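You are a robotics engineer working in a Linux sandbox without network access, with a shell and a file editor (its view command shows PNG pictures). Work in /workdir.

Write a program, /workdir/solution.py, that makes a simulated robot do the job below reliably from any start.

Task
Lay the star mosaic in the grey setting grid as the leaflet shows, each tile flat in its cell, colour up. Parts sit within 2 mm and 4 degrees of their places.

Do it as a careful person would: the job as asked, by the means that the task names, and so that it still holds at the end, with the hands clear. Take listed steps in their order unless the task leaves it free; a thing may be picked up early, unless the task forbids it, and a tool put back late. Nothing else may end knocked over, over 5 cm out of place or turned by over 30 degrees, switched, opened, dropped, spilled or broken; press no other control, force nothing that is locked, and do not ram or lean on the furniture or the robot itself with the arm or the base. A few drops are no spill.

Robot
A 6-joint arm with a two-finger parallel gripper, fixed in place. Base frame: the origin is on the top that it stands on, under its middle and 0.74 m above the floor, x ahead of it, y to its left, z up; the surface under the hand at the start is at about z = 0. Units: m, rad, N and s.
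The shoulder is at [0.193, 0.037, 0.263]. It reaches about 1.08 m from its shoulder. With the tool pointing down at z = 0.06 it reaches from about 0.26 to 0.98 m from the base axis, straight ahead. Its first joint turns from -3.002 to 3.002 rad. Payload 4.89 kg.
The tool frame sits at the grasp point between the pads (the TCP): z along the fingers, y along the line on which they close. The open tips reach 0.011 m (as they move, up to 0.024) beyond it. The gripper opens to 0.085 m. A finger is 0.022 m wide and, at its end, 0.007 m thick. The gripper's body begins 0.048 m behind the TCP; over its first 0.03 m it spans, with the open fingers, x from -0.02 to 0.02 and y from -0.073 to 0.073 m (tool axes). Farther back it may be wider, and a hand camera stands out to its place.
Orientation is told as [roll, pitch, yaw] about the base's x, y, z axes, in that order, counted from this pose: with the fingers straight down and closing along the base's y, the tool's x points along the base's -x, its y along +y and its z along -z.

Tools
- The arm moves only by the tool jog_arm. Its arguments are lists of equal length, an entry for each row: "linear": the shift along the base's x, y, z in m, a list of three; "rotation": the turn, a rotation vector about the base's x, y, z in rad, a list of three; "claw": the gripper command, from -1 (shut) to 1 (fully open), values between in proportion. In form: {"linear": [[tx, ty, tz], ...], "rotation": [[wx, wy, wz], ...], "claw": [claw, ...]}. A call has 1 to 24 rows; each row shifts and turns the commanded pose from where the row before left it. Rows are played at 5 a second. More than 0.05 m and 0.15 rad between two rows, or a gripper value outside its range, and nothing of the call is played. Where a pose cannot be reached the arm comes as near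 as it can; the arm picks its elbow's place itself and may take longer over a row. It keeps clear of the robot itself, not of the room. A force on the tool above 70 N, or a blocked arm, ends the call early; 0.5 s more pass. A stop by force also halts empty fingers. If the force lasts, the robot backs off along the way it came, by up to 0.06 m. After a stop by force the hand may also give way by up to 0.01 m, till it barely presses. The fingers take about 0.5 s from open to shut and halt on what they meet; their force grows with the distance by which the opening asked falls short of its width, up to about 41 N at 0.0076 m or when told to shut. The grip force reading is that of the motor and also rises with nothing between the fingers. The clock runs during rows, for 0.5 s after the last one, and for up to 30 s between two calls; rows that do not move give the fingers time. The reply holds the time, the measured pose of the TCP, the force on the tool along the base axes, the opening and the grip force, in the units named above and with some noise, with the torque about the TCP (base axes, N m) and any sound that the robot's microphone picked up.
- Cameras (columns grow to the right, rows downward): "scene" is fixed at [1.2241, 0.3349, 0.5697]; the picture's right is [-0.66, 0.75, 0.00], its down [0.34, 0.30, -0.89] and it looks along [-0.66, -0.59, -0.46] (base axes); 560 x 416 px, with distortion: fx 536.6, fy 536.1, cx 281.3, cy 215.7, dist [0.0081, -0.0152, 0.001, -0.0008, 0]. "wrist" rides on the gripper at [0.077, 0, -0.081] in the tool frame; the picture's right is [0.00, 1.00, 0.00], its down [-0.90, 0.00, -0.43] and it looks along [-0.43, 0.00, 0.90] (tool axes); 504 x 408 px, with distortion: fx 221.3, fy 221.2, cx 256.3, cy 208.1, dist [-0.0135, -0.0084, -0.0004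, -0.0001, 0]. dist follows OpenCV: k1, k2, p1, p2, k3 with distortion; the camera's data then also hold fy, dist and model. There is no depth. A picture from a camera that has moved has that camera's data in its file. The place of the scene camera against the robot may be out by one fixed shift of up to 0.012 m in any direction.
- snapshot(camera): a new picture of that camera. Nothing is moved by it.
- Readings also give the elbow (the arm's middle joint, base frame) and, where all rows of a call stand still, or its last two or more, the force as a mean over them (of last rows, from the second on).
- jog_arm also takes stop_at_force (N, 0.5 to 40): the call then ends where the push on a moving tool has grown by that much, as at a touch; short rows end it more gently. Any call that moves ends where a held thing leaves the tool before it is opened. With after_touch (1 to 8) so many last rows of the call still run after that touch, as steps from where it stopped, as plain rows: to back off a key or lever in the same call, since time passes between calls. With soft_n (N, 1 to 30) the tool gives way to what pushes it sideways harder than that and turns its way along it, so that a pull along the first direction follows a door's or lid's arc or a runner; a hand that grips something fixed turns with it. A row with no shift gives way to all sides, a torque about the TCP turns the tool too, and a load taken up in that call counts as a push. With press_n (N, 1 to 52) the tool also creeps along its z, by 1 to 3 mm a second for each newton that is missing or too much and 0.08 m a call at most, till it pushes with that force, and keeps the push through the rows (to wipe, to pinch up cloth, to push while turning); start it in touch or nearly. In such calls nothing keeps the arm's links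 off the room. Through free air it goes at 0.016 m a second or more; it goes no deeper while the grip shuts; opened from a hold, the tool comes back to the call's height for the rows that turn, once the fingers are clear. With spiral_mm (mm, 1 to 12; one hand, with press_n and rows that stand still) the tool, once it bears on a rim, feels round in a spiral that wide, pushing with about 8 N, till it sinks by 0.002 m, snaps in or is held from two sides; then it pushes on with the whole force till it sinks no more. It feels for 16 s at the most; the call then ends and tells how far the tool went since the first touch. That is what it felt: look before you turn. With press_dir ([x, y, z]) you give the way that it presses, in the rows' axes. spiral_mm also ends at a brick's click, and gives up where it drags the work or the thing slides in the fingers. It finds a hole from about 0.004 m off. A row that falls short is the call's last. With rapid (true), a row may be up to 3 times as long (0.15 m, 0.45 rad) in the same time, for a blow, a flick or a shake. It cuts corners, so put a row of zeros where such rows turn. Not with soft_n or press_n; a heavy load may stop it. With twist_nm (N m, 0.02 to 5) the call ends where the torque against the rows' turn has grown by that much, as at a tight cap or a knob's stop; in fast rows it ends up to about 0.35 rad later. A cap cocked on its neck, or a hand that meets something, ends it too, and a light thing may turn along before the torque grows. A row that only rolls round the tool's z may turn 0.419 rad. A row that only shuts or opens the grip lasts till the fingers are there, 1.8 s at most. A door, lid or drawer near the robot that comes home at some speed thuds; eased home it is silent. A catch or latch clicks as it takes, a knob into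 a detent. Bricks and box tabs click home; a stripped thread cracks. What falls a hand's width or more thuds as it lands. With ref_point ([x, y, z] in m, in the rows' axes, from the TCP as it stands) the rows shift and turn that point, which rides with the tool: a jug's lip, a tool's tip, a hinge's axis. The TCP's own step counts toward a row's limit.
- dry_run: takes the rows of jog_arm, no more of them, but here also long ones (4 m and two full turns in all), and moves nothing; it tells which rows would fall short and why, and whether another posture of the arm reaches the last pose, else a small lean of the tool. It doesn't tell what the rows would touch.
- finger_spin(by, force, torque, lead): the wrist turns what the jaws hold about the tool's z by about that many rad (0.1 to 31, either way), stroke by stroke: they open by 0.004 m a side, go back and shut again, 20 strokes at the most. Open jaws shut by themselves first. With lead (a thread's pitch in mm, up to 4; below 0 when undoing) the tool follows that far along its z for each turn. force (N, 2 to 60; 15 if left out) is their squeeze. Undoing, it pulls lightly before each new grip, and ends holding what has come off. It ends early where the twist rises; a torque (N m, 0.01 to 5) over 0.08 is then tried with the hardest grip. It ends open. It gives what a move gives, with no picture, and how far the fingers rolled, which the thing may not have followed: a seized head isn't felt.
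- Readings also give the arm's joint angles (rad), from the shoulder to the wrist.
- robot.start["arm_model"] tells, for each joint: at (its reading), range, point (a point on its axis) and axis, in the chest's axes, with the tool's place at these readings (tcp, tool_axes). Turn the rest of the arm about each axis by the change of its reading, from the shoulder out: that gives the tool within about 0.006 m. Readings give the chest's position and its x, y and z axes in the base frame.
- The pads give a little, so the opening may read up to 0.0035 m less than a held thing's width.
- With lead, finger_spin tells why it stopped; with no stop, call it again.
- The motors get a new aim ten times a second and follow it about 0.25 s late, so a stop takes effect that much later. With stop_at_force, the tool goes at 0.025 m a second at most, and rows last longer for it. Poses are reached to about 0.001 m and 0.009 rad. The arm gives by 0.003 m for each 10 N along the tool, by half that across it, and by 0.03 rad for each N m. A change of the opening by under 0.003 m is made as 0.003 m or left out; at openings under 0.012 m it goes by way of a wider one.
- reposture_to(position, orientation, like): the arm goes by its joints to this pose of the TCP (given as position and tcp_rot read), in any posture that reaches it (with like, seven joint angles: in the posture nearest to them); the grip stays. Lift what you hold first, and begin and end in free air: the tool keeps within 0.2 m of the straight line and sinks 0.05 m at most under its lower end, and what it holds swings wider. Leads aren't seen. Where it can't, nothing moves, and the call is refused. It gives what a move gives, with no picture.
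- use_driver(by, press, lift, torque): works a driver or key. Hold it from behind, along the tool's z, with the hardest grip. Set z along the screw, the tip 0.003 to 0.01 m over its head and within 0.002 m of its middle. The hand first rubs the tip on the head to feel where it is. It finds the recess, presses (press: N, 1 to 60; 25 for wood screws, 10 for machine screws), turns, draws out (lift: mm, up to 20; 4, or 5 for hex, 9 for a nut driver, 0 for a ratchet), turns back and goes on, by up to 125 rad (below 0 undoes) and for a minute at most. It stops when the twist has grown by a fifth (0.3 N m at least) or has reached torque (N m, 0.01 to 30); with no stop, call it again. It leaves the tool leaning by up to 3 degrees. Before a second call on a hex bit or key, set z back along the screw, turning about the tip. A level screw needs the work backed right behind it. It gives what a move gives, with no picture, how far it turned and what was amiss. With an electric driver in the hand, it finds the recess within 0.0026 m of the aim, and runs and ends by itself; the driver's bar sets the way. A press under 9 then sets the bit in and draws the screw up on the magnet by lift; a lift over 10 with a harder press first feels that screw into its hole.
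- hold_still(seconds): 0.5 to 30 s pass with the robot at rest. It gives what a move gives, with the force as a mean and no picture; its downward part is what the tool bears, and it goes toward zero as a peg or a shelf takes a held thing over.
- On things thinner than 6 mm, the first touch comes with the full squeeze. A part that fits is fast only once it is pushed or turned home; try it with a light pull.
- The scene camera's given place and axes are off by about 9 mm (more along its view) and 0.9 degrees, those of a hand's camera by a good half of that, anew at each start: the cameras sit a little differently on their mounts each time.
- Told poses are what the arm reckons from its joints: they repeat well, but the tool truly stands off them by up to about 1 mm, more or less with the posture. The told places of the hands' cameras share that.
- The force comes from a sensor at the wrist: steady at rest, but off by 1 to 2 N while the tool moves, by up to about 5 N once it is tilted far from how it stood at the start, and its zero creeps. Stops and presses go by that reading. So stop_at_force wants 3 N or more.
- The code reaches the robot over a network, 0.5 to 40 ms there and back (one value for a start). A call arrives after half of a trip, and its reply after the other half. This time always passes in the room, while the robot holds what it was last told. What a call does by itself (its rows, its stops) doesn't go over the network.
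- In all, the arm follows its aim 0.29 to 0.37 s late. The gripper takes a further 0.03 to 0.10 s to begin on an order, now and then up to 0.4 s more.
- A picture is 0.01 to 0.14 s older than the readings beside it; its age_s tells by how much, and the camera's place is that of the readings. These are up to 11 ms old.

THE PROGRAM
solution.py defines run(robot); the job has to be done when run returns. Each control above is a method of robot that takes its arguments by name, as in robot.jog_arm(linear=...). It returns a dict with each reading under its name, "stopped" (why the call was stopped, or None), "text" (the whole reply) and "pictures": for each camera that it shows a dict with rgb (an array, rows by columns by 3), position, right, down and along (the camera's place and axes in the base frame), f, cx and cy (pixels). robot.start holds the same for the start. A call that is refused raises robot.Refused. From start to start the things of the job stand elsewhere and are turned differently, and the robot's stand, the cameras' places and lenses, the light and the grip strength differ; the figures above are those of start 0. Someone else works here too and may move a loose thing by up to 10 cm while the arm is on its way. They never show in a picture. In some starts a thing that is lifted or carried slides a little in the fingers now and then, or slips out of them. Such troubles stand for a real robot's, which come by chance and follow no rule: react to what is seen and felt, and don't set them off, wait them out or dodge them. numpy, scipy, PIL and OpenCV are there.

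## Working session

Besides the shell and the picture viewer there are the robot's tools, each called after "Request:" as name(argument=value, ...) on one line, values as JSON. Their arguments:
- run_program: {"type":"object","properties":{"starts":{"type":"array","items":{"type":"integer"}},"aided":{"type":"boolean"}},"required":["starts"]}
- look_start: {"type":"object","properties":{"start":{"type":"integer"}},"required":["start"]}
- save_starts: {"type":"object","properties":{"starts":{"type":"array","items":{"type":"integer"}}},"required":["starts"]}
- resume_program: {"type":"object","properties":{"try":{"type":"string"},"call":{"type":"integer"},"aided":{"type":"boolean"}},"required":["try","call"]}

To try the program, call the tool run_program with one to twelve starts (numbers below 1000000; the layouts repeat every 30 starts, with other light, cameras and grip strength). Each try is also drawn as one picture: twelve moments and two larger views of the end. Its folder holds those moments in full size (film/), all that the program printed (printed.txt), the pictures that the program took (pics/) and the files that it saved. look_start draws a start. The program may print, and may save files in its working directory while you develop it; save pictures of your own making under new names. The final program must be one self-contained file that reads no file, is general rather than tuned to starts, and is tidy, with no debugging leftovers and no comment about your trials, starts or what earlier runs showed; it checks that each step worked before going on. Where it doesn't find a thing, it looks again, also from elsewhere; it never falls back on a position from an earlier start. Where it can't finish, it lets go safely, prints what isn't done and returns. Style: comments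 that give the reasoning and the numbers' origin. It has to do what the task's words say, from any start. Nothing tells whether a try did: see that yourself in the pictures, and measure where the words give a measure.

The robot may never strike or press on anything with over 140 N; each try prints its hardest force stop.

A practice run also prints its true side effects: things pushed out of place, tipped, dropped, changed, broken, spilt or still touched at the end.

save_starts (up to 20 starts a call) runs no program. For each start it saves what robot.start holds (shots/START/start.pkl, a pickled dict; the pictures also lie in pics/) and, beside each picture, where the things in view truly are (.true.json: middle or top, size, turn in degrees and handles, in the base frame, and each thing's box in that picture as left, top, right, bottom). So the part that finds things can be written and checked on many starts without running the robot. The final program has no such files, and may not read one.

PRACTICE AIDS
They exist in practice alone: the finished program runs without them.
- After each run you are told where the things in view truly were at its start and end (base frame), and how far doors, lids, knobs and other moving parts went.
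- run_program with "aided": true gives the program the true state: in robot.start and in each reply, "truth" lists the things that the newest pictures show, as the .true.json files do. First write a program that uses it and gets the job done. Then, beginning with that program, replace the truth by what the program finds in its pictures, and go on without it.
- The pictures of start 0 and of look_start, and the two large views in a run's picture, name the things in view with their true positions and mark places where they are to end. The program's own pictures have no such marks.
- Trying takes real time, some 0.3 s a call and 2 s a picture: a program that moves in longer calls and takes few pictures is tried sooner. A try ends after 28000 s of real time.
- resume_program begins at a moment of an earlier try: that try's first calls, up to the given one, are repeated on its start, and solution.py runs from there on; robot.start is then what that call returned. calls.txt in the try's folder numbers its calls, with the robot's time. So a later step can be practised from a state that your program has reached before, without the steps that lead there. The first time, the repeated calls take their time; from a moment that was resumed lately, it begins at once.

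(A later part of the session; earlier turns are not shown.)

```bash
cd /workdir && cat parts/40_grid.py parts/45_tiles.py
```

```text
# ---------------------------------------------------------------- finding the grid
RIB_EDGE, PLATE_EDGE, WOOD_EDGE = 0, 1, 2


def grid_edges():
    """Sample points on the grid's edges: foot, crest, outward direction and sort of edge.
    A rib shows as a dark band, bounded on each side by its foot or its crest."""
    rows = []
    for start, end in at_height(RIBS, 0.0):
        for outward in np.outer((1, -1), np.cross(unit(end - start), UP)):
            for share in np.linspace(0.22, 0.78, max(2, int(np.linalg.norm(end - start) / 0.008))):
                point = start + share * (end - start)
                rows.append((point + RIB_FOOT * outward,
                             point + RIB_TOP * outward + RIB_HIGH * UP, outward, RIB_EDGE))
    for sort, half, z in ((PLATE_EDGE, PLATE_HALF, 0.0), (WOOD_EDGE, WOOD_HALF, -WOOD_BELOW)):
        for y in np.linspace(-0.93, 0.93, 24) * half:
            rows.append(((half, y, z), (half, y, z), (1, 0, 0), sort))
    feet, crests, outwards, sorts = (np.array(column, float) for column in zip(*rows))
    return [np.vstack([part @ quarter.T for quarter in QUARTERS])
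            for part in (feet, crests, outwards)] + [np.tile(sorts, 4)]


GRID_EDGES = grid_edges()


def grid_matches(view, grid, hidden, reach):
    """Seek each edge point within `reach` px of where the grid's pose puts it.
    Returns (model points, pixels found, normals) and the number of points sought."""
    feet, crests, outwards, sorts = GRID_EDGES
    world, outward = grid(feet), outwards @ grid.R.T
    normals = view.across(world, outward, np.cross(outward, UP))
    by_crest = ((view.project(grid(crests)) - view.project(world)) * normals).sum(1) > 0
    points = np.where(by_crest[:, None], crests, feet)
    pixels = view.project(grid(points))
    sight = view.camera.p - world
    # The plate's and the wood's edges are sharp only where their side walls face away.
    sought = (view.shows(pixels, hidden) & (unit(sight)[:, 2] > 0.45)
              & ((sorts == RIB_EDGE) | ((sight * outward).sum(1) < -0.01)))
    points, pixels, normals, sorts = (a[sought] for a in (points, pixels, normals, sorts))
    if len(points) == 0:
        return (points, pixels, normals), 0
    steps = profile_steps(reach)
    rgb = view.profiles(view.rgb, pixels, normals, steps)
    # Outward, the floor is lighter than a rib, wood less blue than the plate, and the table
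    # less yellow than the wood, in shadow and in glare alike.
    weights = np.array([(1 / 3, 1 / 3, 1 / 3), (0.5, 0, -1), (0, -1, 0.5)])[sorts.astype(int)]
    rising = (rgb * weights[:, None]).sum(2)
    slopes = rising[:, 4:] - rising[:, :-4]
    place, height, is_peak = peak_places(slopes, steps, slopes.argmax(1))
    found = is_peak & (height > 4)
    return (points[found], (pixels + place[:, None] * normals)[found], normals[found]), len(points)


def misfits(view, matches, pose, camera=None):
    points, pixels, normals = matches
    return ((view.project(pose(points), camera) - pixels) * normals).sum(1)


def refine_grid(view, grid, hidden, reaches, spread):
    """The grid's yaw, x, y and z from one view, held to `grid` within about `spread`.
    Also returns the share and the number of the edge points that then fit."""
    prior, step = grid, np.zeros(4)
    scale = np.array([spread / PLATE_HALF, spread, spread, spread / 5])
    hidden = grown(hidden, 3)
    for reach in reaches:
        matches, sought = grid_matches(view, grid, hidden, reach)
        if len(matches[0]) < 12:
            return prior, 0.0, 0

        def residuals(x):
            pose = prior.nudged(np.r_[0, 0, x * scale])
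            return np.r_[misfits(view, matches, pose) / max(0.3, reach / 4), x]

        fit = least_squares(residuals, step, loss="cauchy")
        step = fit.x
        grid = prior.nudged(np.r_[0, 0, step * scale])
    fitting = int((np.abs(misfits(view, matches, grid)) < 0.7).sum())
    return grid, fitting / sought, fitting


def grid_drawing(laid, yaw, step):
    """The grid as seen from above with the tiles `laid` in it, in rough colours."""
    fine = step / 3
    half = 3 * int(0.124 / step) + 1
    image = np.full((2 * half + 1, 2 * half + 1, 3), (85, 62, 52), np.float32)

    def spots(points):
        return np.int32(((at_height(points, 0) @ turn_z(yaw).T)[:, :2] / fine + half) * 8)

    for size, rgb in ((WOOD_HALF, (135, 110, 75)), (PLATE_HALF, (150, 150, 140))):
        square = size * np.array([(1, 1), (-1, 1), (-1, -1), (1, -1)])
        cv2.fillConvexPoly(image, spots(square), rgb, shift=3)
    for kind, index in laid:
        cv2.fillConvexPoly(image, spots(kind.cells[index](kind.corners)), kind.rgb.tolist(),
                           shift=3)
    ribs = [spots(at_height(rib, 0) @ quarter.T) for quarter in QUARTERS for rib in RIBS]
    cv2.polylines(image, ribs, False, (45, 45, 45), max(1, round(0.003 / fine)), shift=3)
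    return cv2.resize(image, None, fx=1 / 3, fy=1 / 3, interpolation=cv2.INTER_AREA)


def detail(image, valid=None):
    """What is left of a picture without its slow shading, on a ratio scale."""
    image = np.log(np.maximum(image, 0) + 20)
    weight = np.ones(image.shape[:2], np.float32) if valid is None else np.float32(valid)
    weight = weight[..., None]
    level = cv2.GaussianBlur(image * weight, (0, 0), 3) / (
        cv2.GaussianBlur(weight, (0, 0), 3)[..., None] + 1e-6)
    return cv2.GaussianBlur((image - level) * weight, (0, 0), 0.7)


def search_grid(view, laid, yaws):
    """Slide a drawing of the grid over the flattened picture. Returns its pose, or None."""
    step = 0.0025
    below = view.on_level([view.centre], FLOOR_Z)[0]
    flat, valid, world = view.from_above(view.rgb, view.hand, below, 0.6, step,
                                         FLOOR_Z + RIB_HIGH / 2)
    flat = detail(flat, valid)
    best = (0.0,)
    for yaw in yaws:
        drawing = detail(grid_drawing(laid, yaw, step))
        # A floor under the picture's energy keeps blank regions from scoring.
        energy = cv2.matchTemplate((flat ** 2).sum(2), np.ones(drawing.shape[:2], np.float32),
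                                   cv2.TM_CCORR)
        own = (drawing ** 2).sum()
        scores = cv2.matchTemplate(flat, drawing, cv2.TM_CCORR) / np.sqrt(
            own * np.maximum(energy, 0.05 * own))
        row, column = np.unravel_index(scores.argmax(), scores.shape)
        half = drawing.shape[0] // 2
        best = max(best, (scores[row, column], yaw, *world[row + half, column + half, :2]))
    if best[0] < 0.3:
        return None
    return flat_pose([best[2], best[3], FLOOR_Z], best[1])


def calibrate(views, grid, mount):
    """The camera's mount and the grid's pose that fit all these views of the empty grid.
    Also returns the share of the edge points that fit."""
    x = np.r_[mount, np.zeros(6)]
    # Priors: the stated errors of the mount; the grid is level and at its height to a hair.
    scale = np.array([0.015] * 3 + [0.007] * 3 + [0.002, 0.002, 1, 1, 1, 0.002])
    matches = []
    for view in views:
        view.set_mount(mount)
        own, share, _ = refine_grid(view, grid, grown(view.hand, 8), (10, 7, 4, 2.5), 0.02)
        matches.append(grid_matches(view, own, grown(view.hand, 12), 2.5 if share > 0.3 else 8)[0])
    for reach in (4, 2.5, 1.5, 1.5):
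        def residuals(x):
            pose = grid.nudged(x[6:])
            return np.concatenate([misfits(view, own, pose, view.told.nudged(x[:6]))
                                   / max(0.3, reach / 4) for view, own in zip(views, matches)]
                                  + [3 * x / scale])

        x = least_squares(residuals, x, loss="soft_l1", x_scale=1e-3).x
        for view in views:
            view.set_mount(x[:6])
        found = [grid_matches(view, grid.nudged(x[6:]), grown(view.hand, 4), reach)
                 for view in views]
        matches = [own for own, _ in found]
    grid = grid.nudged(x[6:])
    fitting = sum((np.abs(misfits(view, own, grid)) < 0.7).sum()
                  for view, own in zip(views, matches))
    return x[:6], grid, fitting / max(1, sum(sought for _, sought in found))


def white_balance(views, grid):
    """Gains for red, green and blue that make the floor of the empty grid a neutral grey."""
    spots = grid(np.array([cell.p * [1, 1, 0] for kind in KINDS for cell in kind.cells]))
    shares = []
    for view in views:
        pixels = view.project(spots)
        columns, rows = np.rint(pixels[view.shows(pixels, grown(view.hand, 8))]).astype(int).T
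        colours = cv2.blur(view.rgb, (5, 5))[rows, columns]
        shares.append(colours / colours.mean(1, keepdims=True))
    return 1 / np.median(np.vstack(shares), 0)


# ---------------------------------------------------------------- finding tiles
def contrasts(views, maps, turns, places, inner, outer):
    """For many poses of a flat shape: by how much the maps (0 to 1) are higher at its points
    `inner` than at its points `outer`. What is not seen counts as one half."""
    points = np.vstack([inner, outer]) @ turns.transpose(0, 2, 1) + places[:, None]
    total = 0
    for view, values in zip(views, maps):
        pixels = np.float32(view.project(points))
        seen = cv2.remap(values, pixels[..., 0], pixels[..., 1], cv2.INTER_LINEAR,
                         borderValue=0.5)
        facing = ((view.camera.p - places) * turns[:, :, 2]).sum(1) > 0
        total = total + facing * (seen[:, :len(inner)].mean(1) - seen[:, len(inner):].mean(1))
    return total / len(views)


def climb(score, guesses, spread, rounds=9):
    """Random search: scatter ever more closely round the best guesses so far."""
    random = np.random.default_rng(0)
    scores = score(guesses)
    for turn_number in range(rounds):
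        kept = np.argsort(-scores)[:max(3, 24 - 3 * turn_number)]
        fresh = guesses[random.choice(kept, 240)]
        fresh = fresh + random.normal(size=fresh.shape) * spread * 0.75 ** turn_number
        guesses, scores = np.vstack([guesses[kept], fresh]), np.r_[scores[kept], score(fresh)]
    return guesses[scores.argmax()], scores.max()


def tile_spots(view, image, least, hidden, centre, half):
    """Places within `half` of `centre` where the image stands out and exceeds `least`, the
    clearest first, each with the level of its surroundings and its own."""
    step = 0.0025
    flat, valid, world = view.from_above(image, hidden, centre, half, step, 0.022)
    flat = cv2.GaussianBlur(flat, (0, 0), 1.2)
    # An opening with a 60 mm disc wipes out every tile and leaves boards, table and leaflet.
    disc = cv2.getStructuringElement(cv2.MORPH_ELLIPSE, (25, 25))
    ground = cv2.dilate(cv2.erode(np.where(valid, flat, flat.max()), disc), disc)
    raised = valid & (flat - ground > 0.3) & (flat > least)
    raised &= flat - ground > 0.5 * cv2.dilate(raised * (flat - ground), np.ones((7, 7)))
    depth = cv2.GaussianBlur(cv2.distanceTransform(np.uint8(raised), cv2.DIST_L2, 5), (0, 0), 1)
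    rows, columns = np.nonzero((depth >= cv2.dilate(depth, np.ones((9, 9)))) & (depth > 1.6))
    spots = []
    for at in sorted(zip(rows, columns), key=lambda at: ground[at] - flat[at]):
        if all(np.linalg.norm(world[at] - spot[0]) > 0.018 for spot in spots):
            spots.append((world[at], ground[at], flat[at]))
    return spots


def guess_tile(view, hidden, kind, spot, tilts, highest):
    """The pose, within a few millimetres, that best covers the coloured patch at `spot`,
    and its score from 0 to 1. It starts from `tilts` (rad), resting no higher than `highest`."""
    point, low, high = spot
    level = np.clip((view.likeness(kind) - low) / (high - low) * 2.5 - 0.9, 0, 1)
    level = np.float32(np.where(hidden > 0, 0.5, level))
    inner = np.vstack([kind.rim - 0.002 * kind.outward, 0.5 * kind.rim[::2]])
    outer = kind.rim + 0.003 * kind.outward

    def poses(x):
        """From yaw, tilt about two axes, shift in the face and height of the lowest corner."""
        turns = (Rotation.from_rotvec(x[:, :1] * UP)
                 * Rotation.from_rotvec(at_height(x[:, 1:3], 0))).as_matrix()
        places = point + (turns @ at_height(x[:, 3:5], 0)[..., None])[..., 0]
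        z = np.clip(x[:, 5], 0, highest) - (turns[:, 2] @ kind.solid.T).min(1)
        return turns, places + (z - places[:, 2])[:, None] * view.rise(point)

    random, count = np.random.default_rng(0), 600 * len(tilts)
    tilt = random.choice(tilts, count)
    heading = random.uniform(0, 2 * np.pi, count)
    guesses = np.column_stack([
        random.uniform(0, 2 * np.pi, count), tilt * np.cos(heading), tilt * np.sin(heading),
        random.uniform(-1, 1, (count, 2)) * [kind.radius - 0.015, 0.005],
        random.uniform(-0.005, highest + 0.005, count)])
    lean = 0.15 if max(tilts) else 0.0
    spread = np.array([0.006 / kind.radius, lean, lean * 0.035 / kind.radius,
                       kind.radius / 8, 0.003, 0.005])
    best, score = climb(lambda x: contrasts([view], [level], *poses(x), inner, outer),
                        guesses, spread)
    turns, places = poses(best[None])
    return Pose(turns[0], places[0]), score


def tile_matches(view, kind, pose, hidden, reach):
    """Seek the outline of the coloured glaze within `reach` px of where the pose puts it.
    Returns (model points, pixels found, normals), their errors in px and the number sought."""
    outward = kind.outward @ pose.R.T
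    # On a side that faces the camera the glaze runs down by 2.7 mm before the grey begins.
    # White tiles have no hue to tell the two apart; their edge shows 1 mm under the face.
    near = ((view.camera.p - pose(kind.rim)) * outward).sum(1) > 0
    points = kind.rim - np.outer(near * (0.001 if kind.tint is None else 0.0027), UP)
    pixels = view.project(pose(points))
    normals = view.across(pose(points), outward, np.cross(outward, pose.R[:, 2]))
    sought = view.shows(pixels, hidden) & view.shows(pixels + 1.5 * normals, hidden)
    points, pixels, normals, near = (a[sought] for a in (points, pixels, normals, near))
    if len(points) == 0:
        return (points, pixels, normals), np.zeros(0), 0
    steps = profile_steps(reach)
    rgb = view.profiles(view.rgb, pixels, normals, steps)
    inside = view.profiles(view.rgb, pixels, normals, np.array([-reach - 1.5]))[:, 0]
    if kind.tint is None:
        change = rgb[:, :-4] - rgb[:, 4:]
        slopes = np.linalg.norm(change, axis=2) / (inside.sum(1)[:, None] + 25) * 5
        # The face is even, so its edge is the first clear change on the way out.
        clear = slopes > np.maximum(0.1, 0.3 * slopes.max(1, keepdims=True))
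        index = (clear[:, :-1] & (slopes[:, :-1] > slopes[:, 1:])).argmax(1)
    else:
        # Against the background, colours mix in proportion. Toward the tile's own side the
        # shading changes as well, which dividing by the brightness takes out.
        light = np.where(near[:, None], rgb.sum(2), inside.sum(1)[:, None]) + 25
        tinted = rgb @ kind.tint / light
        slopes = tinted[:, :-4] - tinted[:, 4:]
        index = slopes.argmax(1)
    place, height, is_peak = peak_places(slopes, steps, index)
    found = is_peak & (height > 0.08)
    matches = points[found], (pixels + place[:, None] * normals)[found], normals[found]
    return matches, np.where(near, 0.6, 0.3)[found], len(points)


def refine_tile(views, hiddens, kind, pose, spread, reaches=(4, 2.5, 1.5)):
    """Fit the tile's outline in all views, held to `pose` within the six rows of `spread`
    (turns and shifts). Returns the pose and how well the outline then fits, from 0 to 1."""
    prior, step = pose, np.zeros(7)

    def strays(x):
        # Blur swells a bright outline by 0 to 0.3 px, which is fitted along with the pose.
        trial = prior.nudged(x[:6] @ spread)
        return np.concatenate([misfits(view, matches, trial) + 0.15 * (1 + x[6])
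                               for view, (matches, _, _) in zip(views, found)])

    def residuals(x):
        # Stray points count less and less. Neighbouring points share their errors,
        # so four of them weigh as one against the prior.
        off = strays(x) / np.maximum(errors, reach / 4)
        return np.r_[np.sign(off) * np.sqrt(np.log1p(off ** 2)) / 2, x]

    for reach in reaches:
        found = [tile_matches(view, kind, pose, hidden, reach)
                 for view, hidden in zip(views, hiddens)]
        errors = np.concatenate([own for _, own, _ in found])
        step = least_squares(residuals, step, max_nfev=15).x
        pose = prior.nudged(step[:6] @ spread)
    fitting = (1 / (1 + (strays(step) / (2 * errors)) ** 2)).sum()
    return pose, fitting / max(12, sum(sought for *_, sought in found))


# Spreads for refine_tile: a tile that lies flat at an unsure height, and one that may lean.
LYING = np.diag([1e-3, 1e-3, 0.1, 0.004, 0.004, 0.008])
LEANING = np.diag([0.3, 0.3, 0.15, 0.006, 0.006, 0.008])


def settle_tile(views, hiddens, kind, pose):
    """Refine a guess in the last view, then in all that show the face. The tile counts as
    flat if that fits about as well. Returns the pose, its fit and the number of those views."""
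    pose, fit = refine_tile(views[-1:], hiddens[-1:], kind, pose, LEANING)
    facing = [(view, hidden) for view, hidden in zip(views, hiddens) if view.faces(pose)]
    if not facing:
        return pose, 0.0, 0
    pose, fit = refine_tile(*zip(*facing), kind, pose, LEANING)
    if pose.tilt < np.radians(7):
        flat, flat_fit = refine_tile(*zip(*facing), kind, levelled(pose), LYING)
        if flat_fit > fit - 0.05:
            pose, fit = levelled(flat), max(fit, flat_fit)
    return pose, fit, len(facing)


def body_contrasts(view, level, kind, turns, places):
    """For many poses of a tile: by how much the map `level` is higher just inside its whole
    outline than just outside, taken 1.5 px and 4 px to either side."""
    count = len(kind.corners)
    sides = np.cross(np.roll(kind.corners, -1, 0) - kind.corners, UP)
    eye = np.einsum("nij,ni->nj", turns, view.camera.p - places)
    side_on = eye @ sides.T > (sides * kind.corners).sum(1)
    # An edge is on the outline where one of its two faces is seen and the other is not.
    bounding = np.hstack([side_on != (eye[:, 2:] > 0), side_on != (eye[:, 2:] < -TILE_THICK),
                          side_on != np.roll(side_on, 1, 1)])
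    ring = np.arange(count)
    corners = np.float32(view.project(kind.solid @ turns.transpose(0, 2, 1) + places[:, None]))
    starts = corners[:, np.r_[ring, ring + count, ring]]
    spans = corners[:, np.r_[np.roll(ring, -1), np.roll(ring, -1) + count, ring + count]] - starts
    normals = unit(spans[..., ::-1] * np.float32([1, -1]))
    normals *= np.sign(((starts - corners.mean(1, keepdims=True)) * normals).sum(2))[..., None]
    total = 0
    for share, offset in itertools.product((0.15, 0.5, 0.85), (-4, -1.5, 1.5, 4)):
        pixels = starts + share * spans + offset * normals
        total = total - np.sign(offset) / 6 * cv2.remap(
            level, pixels[..., 0], pixels[..., 1], cv2.INTER_LINEAR, borderValue=0.5)
    weights = bounding * np.linalg.norm(spans, axis=2)
    return (total * weights).sum(1) / (weights.sum(1) + 1e-9)


def glaze_lead(views, kind, pose):
    """By how much the tile's sides look more like glaze next to its face than next to its back."""
    leads = []
    for view in views:
        sight = unit(view.camera.p - pose(kind.rim))
        rim = kind.rim[(sight * (kind.outward @ pose.R.T)).sum(1) > 0.4]
        if len(rim):
            depths = np.array([0.0012, 0.002, TILE_THICK - 0.002, TILE_THICK - 0.0012])
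            pixels = np.float32(view.project(pose(rim[:, None] - np.outer(depths, UP))))
            seen = cv2.remap(view.likeness(kind), pixels[..., 0], pixels[..., 1], cv2.INTER_LINEAR)
            leads += list(seen[:, :2].max(1) - seen[:, 2:].max(1))
    return np.median(leads) if leads else 0.0


def guess_body(views, hiddens, kind, point, highest):
    """The pose that best fits the whole outline of a tile near `point` in these views, and
    its score from 0 to 1. That serves where its face is not seen or does not stand out."""
    levels = [np.float32(np.where(hidden > 0, 0.5, view.bodies(kind)))
              for view, hidden in zip(views, hiddens)]
    middle = kind.solid.mean(0)

    def poses(x):
        """From the turn, the shift of its middle and the height of its lowest corner."""
        turns = Rotation.from_rotvec(x[:, :3]).as_matrix()
        z = np.clip(x[:, 5], 0, highest) - (turns[:, 2] @ (kind.solid - middle).T).min(1)
        places = point + at_height(x[:, 3:5], 0) + np.outer(z - point[2], views[-1].rise(point))
        return turns, places - turns @ middle

    def score(x):
        return np.mean([body_contrasts(view, level, kind, *poses(x))
                        for view, level in zip(views, levels)], 0)

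    random, best = np.random.default_rng(0), []
    for _ in range(4):
        guesses = np.column_stack([Rotation.random(1500, random).as_rotvec(),
                                   random.uniform(-0.6, 0.6, (1500, 2)) * kind.radius,
                                   random.uniform(-0.005, highest + 0.005, 1500)])
        best.append(climb(score, guesses, np.array([0.25] * 3 + [0.004] * 3), 11))
    x, score = max(best, key=lambda result: result[1])
    turns, places = poses(x[None])
    pose = Pose(turns[0], places[0])
    # Turned over, the tile has the same outline; the glaze on its sides tells the two apart.
    return max(pose, pose @ kind.turned_over, key=lambda own: glaze_lead(views, kind, own)), score


def measure_body(views, hiddens, kind, point, highest):
    """The pose of a tile by its whole outline, or None. Other grey things pass for a tile
    less easily the more views there are, and have no band of glaze."""
    pose, score = guess_body(views, hiddens, kind, point, highest)
    dbg("   body %.2f tilt %.0f glaze %.2f" % (score, np.degrees(angle_of(pose.R[2, 2])), glaze_lead(views, kind, pose)))  #DEV
    if score < 0.86 - 0.05 * len(views) or kind.tint is not None and glaze_lead(views, kind, pose) < 0.1:
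        return None
    return levelled(pose) if pose.R[2, 2] > np.cos(np.radians(7)) else pose


def measure_face(views, hiddens, kind, spot, highest, least_fit):
    """The pose of the tile whose face is at `spot` in the last view, or None, and the number
    of the views that show this face."""
    best, best_fit = (None, 0), least_fit
    for tilts in ((0.0,), (0.25, 0.5, 0.75)):
        pose, score = guess_tile(views[-1], hiddens[-1], kind, spot, tilts, highest)
        dbg("   score %.2f" % score) if score < 0.78 else 0  #DEV
        if score < 0.78:
            continue
        pose, fit, count = settle_tile(views, hiddens, kind, pose)
        dbg("   try", tilts[0], "%.2f %.2f" % (score, fit), count, "tilt %.0f" % np.degrees(pose.tilt), "low %.1f" % (1000 * pose(kind.solid)[:, 2].min()))  #DEV
        if fit > best_fit and -0.006 < pose(kind.solid)[:, 2].min() < highest + 0.008:
            # A steeper pose has to do clearly better than a flatter one.
            best, best_fit = (pose, count), fit + 0.03
        if best_fit > 0.88:
            break
    return best


# ---------------------------------------------------------------- the leaflet and the boards
# The leaflet is an A3 sheet that leans back by 30 degrees. Its frame lies in the middle of
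# its foot, with y up the sheet and z out of its face. The boards were measured in pictures.
LEAFLET = np.array([(-0.21, 0, 0), (0.21, 0, 0), (0.21, 0.297, 0), (-0.21, 0.297, 0)])
LEAFLET_LEAN = turn([np.pi / 3, 0, 0])
BOARD = at_height([(-0.137, -0.152), (0.137, -0.152), (0.137, 0.152), (-0.137, 0.152)], BOARD_THICK)


def paper(view):
    """From 0 to 1. Closing fills in the print; the paper is the brightest broad thing."""
    light = cv2.morphologyEx(view.rgb.min(2), cv2.MORPH_CLOSE, np.ones((7, 7)))
    return np.clip((light - 110) / 60, 0, 1)


def wood(view):
    """From 0 to 1. Green exceeds blue by 7 % of the brightness in wood, by 4 % in the table."""
    return np.clip(((view.rgb[..., 1] - view.rgb[..., 2]) / (view.rgb.sum(2) + 25) - 0.043) / 0.02, 0, 1)


def fit_sheet(views, material, corners, lean, guesses, margin, screens=()):
    """The pose, to about `margin`, of a flat thing of this material and outline, and its score
    from 0 to 1. Each guess is its x, y and yaw."""
    maps = [np.float32(np.where(grown(view.hand, 5) | view.outline(screens), 0.5, material(view)))
            for view in views]
    rim, outward = rim_of(corners, 0.02, 0.02)
    inner = np.vstack([rim - margin * outward, rim - 3 * margin * outward])
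    outer = np.vstack([rim + margin * outward, rim + 1.5 * margin * outward])

    def poses(x):
        return Rotation.from_rotvec(x[:, 2:] * UP).as_matrix() @ lean, at_height(x[:, :2], 0)

    best, score = climb(lambda x: contrasts(views, maps, *poses(x), inner, outer),
                        np.array(guesses), np.array([0.02, 0.02, 0.08]), 14)
    turns, places = poses(best[None])
    return Pose(turns[0], places[0]), score
```

```bash
cd /workdir && cat parts/50_arm.py parts/60_grasps.py
```

```text
# ---------------------------------------------------------------- moving
class Trouble(Exception):
    """A step did not work out; the hand is safe and the step may be tried anew."""


class Stuck(Exception):
    """The job cannot be carried on."""


# Whatever travels stays this high: the laid tiles reach 41 mm, a stray one on them 57 mm.
TRAVEL_Z = 0.062
# The hand behind the fingers (body, camera and the box opposite it), as seen in pictures.
# The points are 2 cm apart, so that no edge of the leaflet gets far between them.
HAND_BULK = np.vstack([
    box(np.linspace(-0.04, 0.04, 5), np.linspace(-0.05, 0.05, 6), np.linspace(-0.16, -0.08, 5)),
    box(np.linspace(-0.068, 0.1, 9), (-0.016, 0.016), (-0.062, -0.08, -0.1))])
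JOINT_RADIUS = 0.06
ROW_GRAIN = np.array([1e-4] * 3 + [np.radians(0.01)] * 3)   # the robot rounds each row to this


def fence(corners, margin):
    """The planes that bound a convex solid, moved outward by `margin`."""
    return ConvexHull(corners).equations - [0, 0, 0, margin]


def clearance(points, fences):
    """No more than the points' least distance from these solids; negative inside one."""
    return min((points @ planes[:, :3].T + planes[:, 3]).max(1).min() for planes in fences)


def robot_solids(shoulder):
    """The robot's pedestal, the slab on it, its column and the pole behind that, as measured
    in pictures."""
    ring = np.array([turn_z(k * np.pi / 6)[:, 0] for k in range(12)])
    column = at_height(shoulder, 0.1) + 0.075 * ring
    return [np.vstack([0.11 * ring, 0.11 * ring + 0.07 * UP]),
            box((-0.2, 0.16), (-0.21, 0.14), (0.07, 0.10)),
            np.vstack([column, column + 0.24 * UP]),
            box((-0.16, -0.07), (-0.19, -0.1), (0.1, 1.5))]


class Arm:
    """The robot with its newest readings. Rows add up on the commanded pose, so that is
    kept track of as `aim`. `load` holds the corners of a carried tile, in the tool frame.
    On its way, all of the hand and its load stay above `level`."""

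    def __init__(self, robot):
        self.robot = robot
        self.kinematics = Kinematics(robot.start)
        self.fences = [fence(solid, 0.005) for solid in robot_solids(self.kinematics.shoulder)]
        self.mount, self.gains = np.zeros(6), np.ones(3)
        self.load, self.level = np.zeros((0, 3)), TRAVEL_Z
        self.asked = MAX_OPENING
        self.note(robot.start)
        self.aim, self.landings = self.pose, 1

    def note(self, reading):
        self.reading = reading
        self.pose = tool_pose(reading)
        self.opening = reading["gripper_width"]
        self.force = np.array(reading["wrist_force"])
        self.joints = np.array(reading["joint angles"])[self.kinematics.used]
        self.posture = OUTWARD if self.joints[4] > 0 else INWARD

    def bearing(self, point):
        return np.arctan2(*(point - self.kinematics.shoulder)[1::-1])

    def look(self):
        picture = self.robot.snapshot(camera="wrist")["pictures"]["wrist"]
        return View(picture, self.reading, self.mount, self.gains)

    def rows(self, poses, step, swing=0.13):
        """Shifts and turns, no larger than `step` and `swing`, that lead through `poses`."""
        rows = []
        for before, after in zip(poses, poses[1:]):
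            change = np.r_[after.p - before.p, turn_of(after.R @ before.R.T)]
            count = int(max(np.linalg.norm(change[:3]) / step,
                            np.linalg.norm(change[3:]) / swing)) + 1
            rows += [change / count] * count
        return np.array(rows)

    def arguments(self, rows):
        return dict(linear=rows[:, :3].tolist(), rotation=rows[:, 3:].tolist(),
                    claw=[2 * self.asked / MAX_OPENING - 1] * len(rows))

    def play(self, rows, opening=None, **options):
        """Returns whether the arm was stopped, or fell short."""
        if opening is not None:
            self.asked = float(np.clip(opening, 0, MAX_OPENING))
        rows = np.diff(np.rint(np.cumsum(rows, 0) / ROW_GRAIN), axis=0, prepend=0) * ROW_GRAIN
        # A last row at rest lets the arm, which follows 0.35 s late, settle for the readings.
        rows = np.vstack([rows, np.zeros(6)])
        for first in range(0, len(rows), 24):
            self.note(self.robot.jog_arm(**self.arguments(rows[first:first + 24]), **options))
            if self.reading["stopped"]:
                break
        for row in rows:
            self.aim = Pose(turn(row[3:]) @ self.aim.R, self.aim.p + row[:3])
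        off = self.aim.inverse() @ self.pose
        stopped = bool(self.reading["stopped"]) or np.linalg.norm(off.p) > 0.005
        # After a stop only the readings tell the commanded pose. The joints' dead band puts
        # each landing up to 0.5 mm beside it, so the landings since then are averaged.
        self.landings = 1 if stopped or "press_n" in options else min(self.landings + 1, 8)
        self.aim = self.aim.nudged(np.r_[turn_of(off.R), off.p] / self.landings)
        return stopped

    def move(self, poses, opening=None, step=0.045):
        """Go through `poses` in straight lines."""
        if self.play(self.rows([self.aim] + poses, step), opening):
            raise Trouble(f"the arm did not get through: {self.reading['stopped']}")

    def feel(self, target, opening=None, slow=0.012):
        """Go to `target`, the last `slow` of the way in 2 mm rows, which stop gently.
        Returns whether it touched something, with 4 N, twice the sensor's error in motion."""
        way = target.p - self.aim.p
        near = target.shifted(-unit(way) * min(slow, np.linalg.norm(way)))
        rows = np.vstack([self.rows([self.aim, near], 0.02), self.rows([near, target], 0.002)])
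        return self.play(rows, opening, stop_at_force=4)

    def rise(self, first=0.0):
        """Go up to the level of travel: by `first` straight up, then back along the tool's
        axis, and straight up again where the arm cannot go farther back."""
        start, outline = self.aim.shifted(first * UP), self.outline(self.opening)
        height = max(0, self.level - start(outline)[:, 2].min())
        for share in (1, 0.6, 0.3, 0):
            corner = start.shifted(share * height * start.R[:, 2] / start.R[2, 2])
            path = [start, corner, corner.shifted((1 - share) * height * UP)]
            if start.tilt < 0.05 or (
                    all(self.clear_joints(pose, self.posture, outline) is not None for pose in path[1:])
                    and self.in_reach(path, ())):
                break
        self.move(path, step=0.02)

    def grip(self, opening):
        self.move([self.aim], opening)

    def outline(self, opening):
        parts = hand_boxes(opening)
        between = [(link[:-4] + link[4:]) / 2 for link in parts[2:]]
        return np.vstack(parts + between + [HAND_BULK, self.load])

    def clear_joints(self, pose, posture, outline, margin=0.0):
        """The joint angles for this pose if the arm can stand there, else None."""
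        solution = self.kinematics.solve(pose, posture)
        if solution is None or not self.kinematics.allows(solution[0]):
            return None
        joints, (elbow, *wrist) = solution
        links = np.vstack([np.linspace(elbow, wrist[0], 5), wrist])
        if (clearance(pose(outline), self.fences) > margin
                and clearance(links, self.fences) > JOINT_RADIUS
                and links[:, 2].min() > TRAVEL_Z + JOINT_RADIUS):
            return joints
        return None

    def in_reach(self, path, then):
        """The robot's own word on this path, which also covers its links meeting each other."""
        picked = [path[k] for k in np.unique(np.linspace(0, len(path) - 1, 12).astype(int))]
        rows = self.rows([self.aim, *picked, *then], 1.0, 2.0)
        return "fall short" not in self.robot.dry_run(**self.arguments(rows))["text"]

    def paths(self, target, outline):
        """Clear paths to `target` in the present posture, the lowest first. They follow the
        joints' straight line, so the wrist unwinds within its range, but at a set height."""
        ends = [self.kinematics.solve(pose, self.posture) for pose in (self.aim, target)]
        first, last = (self.joints if end is None else end[0] for end in ends)
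        count = int(max(np.abs(last - first).max() / 0.11,
                        np.linalg.norm(target.p - self.aim.p) / 0.035)) + 1
        shares = np.arange(1, count + 1) / count
        poses = [self.kinematics.pose_at(first + share * (last - first)) for share in shares]
        # The path keeps 12 mm more room than it must, if it can. Where the arm has been
        # stopped outside its own bounds, it has two steps to get back into them.
        room = min(clearance(pose(outline), self.fences) for pose in (self.aim, target)) - 0.002
        checked = 1 if self.clear_joints(self.aim, self.posture, outline, room) is not None else 3
        for margin, floor in itertools.product((0.012, 0), (self.level, 0.12, 0.2, 0.31)):
            path = []
            for share, pose in zip(np.r_[0, shares], [self.aim] + poses):
                z = max(self.aim.p[2] + share * (target.p[2] - self.aim.p[2]),
                        floor - (outline @ pose.R[2]).min())
                path.append(Pose(pose.R, at_height(pose.p, z)))
            if all(self.clear_joints(pose, self.posture, outline, min(margin, room)) is not None
                   for pose in path[checked:]):
                # The arm cuts corners, so it rests a row where the path turns up or down.
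                rise = [path[0]] * 2 if path[0].p[2] > self.aim.p[2] + 0.004 else []
                sink = [path[-1], target] if path[-1].p[2] > target.p[2] + 0.004 else []
                yield rise + path[1:] + sink

    def travel(self, target, posture, opening=None, then=()):
        """Go to `target` by a clear path, provided that the poses `then` can follow it.
        Returns whether there was such a path."""
        outline = self.outline(self.opening if opening is None else opening)
        if any(self.clear_joints(pose, posture, outline) is None for pose in (target, *then)):
            return False
        if posture != self.posture and not self.change_posture(posture):
            return False
        for path in itertools.islice(self.paths(target, outline), 2):
            if self.in_reach(path, then):
                self.move(path, opening)
                return True
        return False

    def change_posture(self, posture):
        """Fold the wrist over at the nearest place where its swing is clear of everything."""
        outline = self.outline(self.opening)
        places = [(bearing, radius) for bearing in np.arange(-1.4, 1.41, 0.2)
                  for radius in (0.36, 0.44)]
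        for bearing, radius in sorted(places, key=lambda place: abs(place[0] - self.joints[0])):
            point = at_height(self.kinematics.shoulder, 0.2) + radius * turn_z(bearing)[:, 0]
            poses = [Pose(turn_z(bearing - side * np.pi / 2) @ TOOL_DOWN, point)
                     for side in (self.posture, posture)]
            first, last = (self.clear_joints(pose, side, outline)
                           for pose, side in zip(poses, (self.posture, posture)))
            if first is None or last is None:
                continue
            swing = [self.kinematics.pose_at(joints) for joints in np.linspace(first, last, 13)]
            if min(clearance(pose(outline), self.fences) for pose in swing) < 0.03:
                continue
            if not self.travel(poses[0], self.posture):
                continue
            try:
                self.note(self.robot.reposture_to(
                    position=point.tolist(), like=self.kinematics.as_read(last),
                    orientation=Rotation.from_matrix(poses[1].R @ TOOL_DOWN).as_euler("xyz").tolist()))
            except self.robot.Refused:
                continue
            self.aim, self.landings = self.pose, 1
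            return self.posture == posture
        return False


# ---------------------------------------------------------------- grasps
# The pads first hold 2.5 mm behind the finger tips, so 4 mm is the least for a pinch. A
# deeper one lets a tile slide a little without being lost, but with the tips resting on its
# neighbours it is then let go as far over its seat.
PINCH, LEAST_PINCH = 0.010, 0.004
PROBE_OPENING = 0.008       # the two tips side by side fit on the narrowest tile


class Tile:
    """A loose tile as last seen; `trust`, from 0 to 1, tells how clearly."""

    def __init__(self, kind, pose, trust):
        self.kind, self.pose, self.trust = kind, pose, trust
        self.failures = 0

    def covers(self, point):
        """Whether the point lies over the tile's face or within 5 mm of it."""
        local = self.pose.inverse()(point)
        beside = ((local - self.kind.rim) * self.kind.outward).sum(1).max()
        return beside < 0.005 and abs(local[2]) < 0.025

    @property
    def flat(self):
        return self.pose.R[2, 2] > np.cos(0.01)

    @property
    def solid(self):
        return self.pose(self.kind.solid)

    @property
    def top(self):
        """The point of its surface that lies over its middle."""
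        middle, planes = self.solid.mean(0), fence(self.solid, 0)
        planes = planes[planes[:, 2] > 0.1]
        return middle - UP * ((planes[:, :3] @ middle + planes[:, 3]) / planes[:, 2]).max()


class Grasp:
    """The tool's pose on a tile, given in the tile's frame. `held` is the tile's pose in the
    tool's frame once the pads have pulled it flush. Only a grasp at no cost is upright and
    can set the tile. It reaches `depth` past the tile's edge, and still holds if the tool
    stops short by `give`."""

    def __init__(self, tool, flush, width, depth=PINCH, cost=0.0):
        self.tool, self.held, self.width = tool, flush.inverse(), width
        self.cost, self.give, self.upright = cost, depth - LEAST_PINCH, bool(cost == 0)
        # 5.5 mm of play a side, and more where the pads come askew.
        askew = abs(tool.R[:, 2] @ flush.R[:, 1])
        self.opening = min(width + 0.011 + 0.02 * askew, MAX_OPENING)


def tool_at(axes, tips, width):
    """The tool's pose that has its finger tips' middle at the point `tips`."""
    return Pose(axes, tips - axes[:, 2] * tip_reach(width))


def upright_grasps(kind):
    tools = [tool_at(grip.frame.R @ TOOL_DOWN, grip.frame.p - PINCH * UP, grip.width)
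             for grip in kind.grips]
    return [Grasp(tool, tool, grip.width) for tool, grip in zip(tools, kind.grips)]


def tip_points(width, opening):
    """Points on the two finger tips, open and closed, in the tool frame."""
    return np.vstack([box((-PAD_HALF, 0, PAD_HALF),
                          np.outer((1, -1), (gap / 2, gap / 2 + PAD_THICK)).ravel(),
                          (tip_reach(gap),)) for gap in (width, opening)])


LEAN_STEP = np.radians(8)
RESTING_TURNS = np.array([TOOL_DOWN @ turn(steps * LEAN_STEP * axis)
                          for axis in np.eye(3)[:2] for steps in range(-7, 8)])


def resting_turn(kind, held, width):
    """The tool's best axes for laying down a tile that it holds so, and their merit: 2 if
    the tile is then flat, over 1.72 if it falls flat (each kind does from 48 degrees or
    less), and else up to 1 as it comes to stand on a long side, to be taken again from there."""
    ups = RESTING_TURNS[:, 2]
    foot = (ups @ held(kind.solid).T).min(1)
    pads, rest = np.vstack(hand_boxes(width)[:2]), np.vstack(hand_boxes(width)[2:] + [HAND_BULK])
    clear = ((ups @ pads.T).min(1) > foot - 0.004) & ((ups @ rest.T).min(1) > foot + 0.011)
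    ups = ups @ held.R
    sides = np.cross(np.roll(kind.corners, -1, 0) - kind.corners, UP)
    sides = unit(sides[np.linalg.norm(sides, axis=1) > 0.03])
    merits = np.where(ups[:, 2] > 0.72, 1 + ups[:, 2], -(ups @ sides.T).min(1)) - 2 * ~clear
    return RESTING_TURNS[merits.argmax()], merits.max()


def deep_grasp(tile, grip, flush, roll, cost):
    """The grasp with the pads turned by `roll` from the axes `flush`, as deep as the ground
    allows, up to 9 mm; or None if that is too little."""
    axes = flush @ turn([roll, 0, 0])
    world = tile.pose.R @ axes
    if world[2, 2] > -0.55:
        return None
    weights = np.exp(-grip.patch @ flush[:, 2] / 0.004)
    anchor = weights @ grip.patch / weights.sum()
    tips = anchor + grip.width / 2 * abs(np.sin(roll)) * axes[:, 2]
    points = tip_points(grip.width, grip.width + 0.011)

    def depth_to(level):
        lowest = (tile.pose @ tool_at(axes, tips, grip.width))(points)[:, 2].min()
        return (level - lowest) / world[2, 2]

    # A tile on the table may lie against a board, which then stops a finger. The lower
    # corner of a leaning pad gets deepest, so the hold is moved to 5.5 mm from that.
    ground = tile.solid[:, 2].min()
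    board = max(ground, BOARD_THICK)
    if depth_to(board) < 0.007 and abs(world[2, 0]) > 0.2:
        tips = tips + 0.0055 * np.sign(world[2, 0]) * axes[:, 0]
    depth = min(0.009, depth_to(ground + 0.002))
    if depth < 0.0045:
        return None
    cost += angle_of(-world[2, 2]) + 4 * abs(roll) + 150 * np.clip(0.007 - depth_to(board), 0, 0.01)
    tool = tool_at(axes, tips + depth * axes[:, 2], grip.width)
    return Grasp(tool, Pose(flush @ axes.T, anchor) @ tool.shifted(-anchor), grip.width, depth,
                 cost)


def fetching_grasps(tile):
    """Deep grasps with a leaning tool, for a tile that does not lie flat and face up, or
    lies where the upright tool cannot go."""
    kind, grasps = tile.kind, []
    for grip, steps in itertools.product(kind.grips + kind.spare, range(-22, 23)):
        flush = grip.frame.R @ turn([0, steps * LEAN_STEP, 0]) @ TOOL_DOWN
        if tile.pose.R[2] @ flush[:, 2] > -0.2:
            continue
        held = tool_at(flush, grip.patch.mean(0), grip.width).inverse()
        merit = resting_turn(kind, held, grip.width)[1]
        if merit > (1 if tile.pose.R[2, 2] > -0.3 else 0.75):
            cost = 1 + 2 * (2 - merit) + 0.5 * angle_of(-flush[2, 2]) + (grip in kind.spare)
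            grasps += filter(None, (deep_grasp(tile, grip, flush, roll, cost)
                                    for roll in (0, -0.15, 0.15, -0.3, 0.3, -0.5, 0.5)))
    return grasps
```

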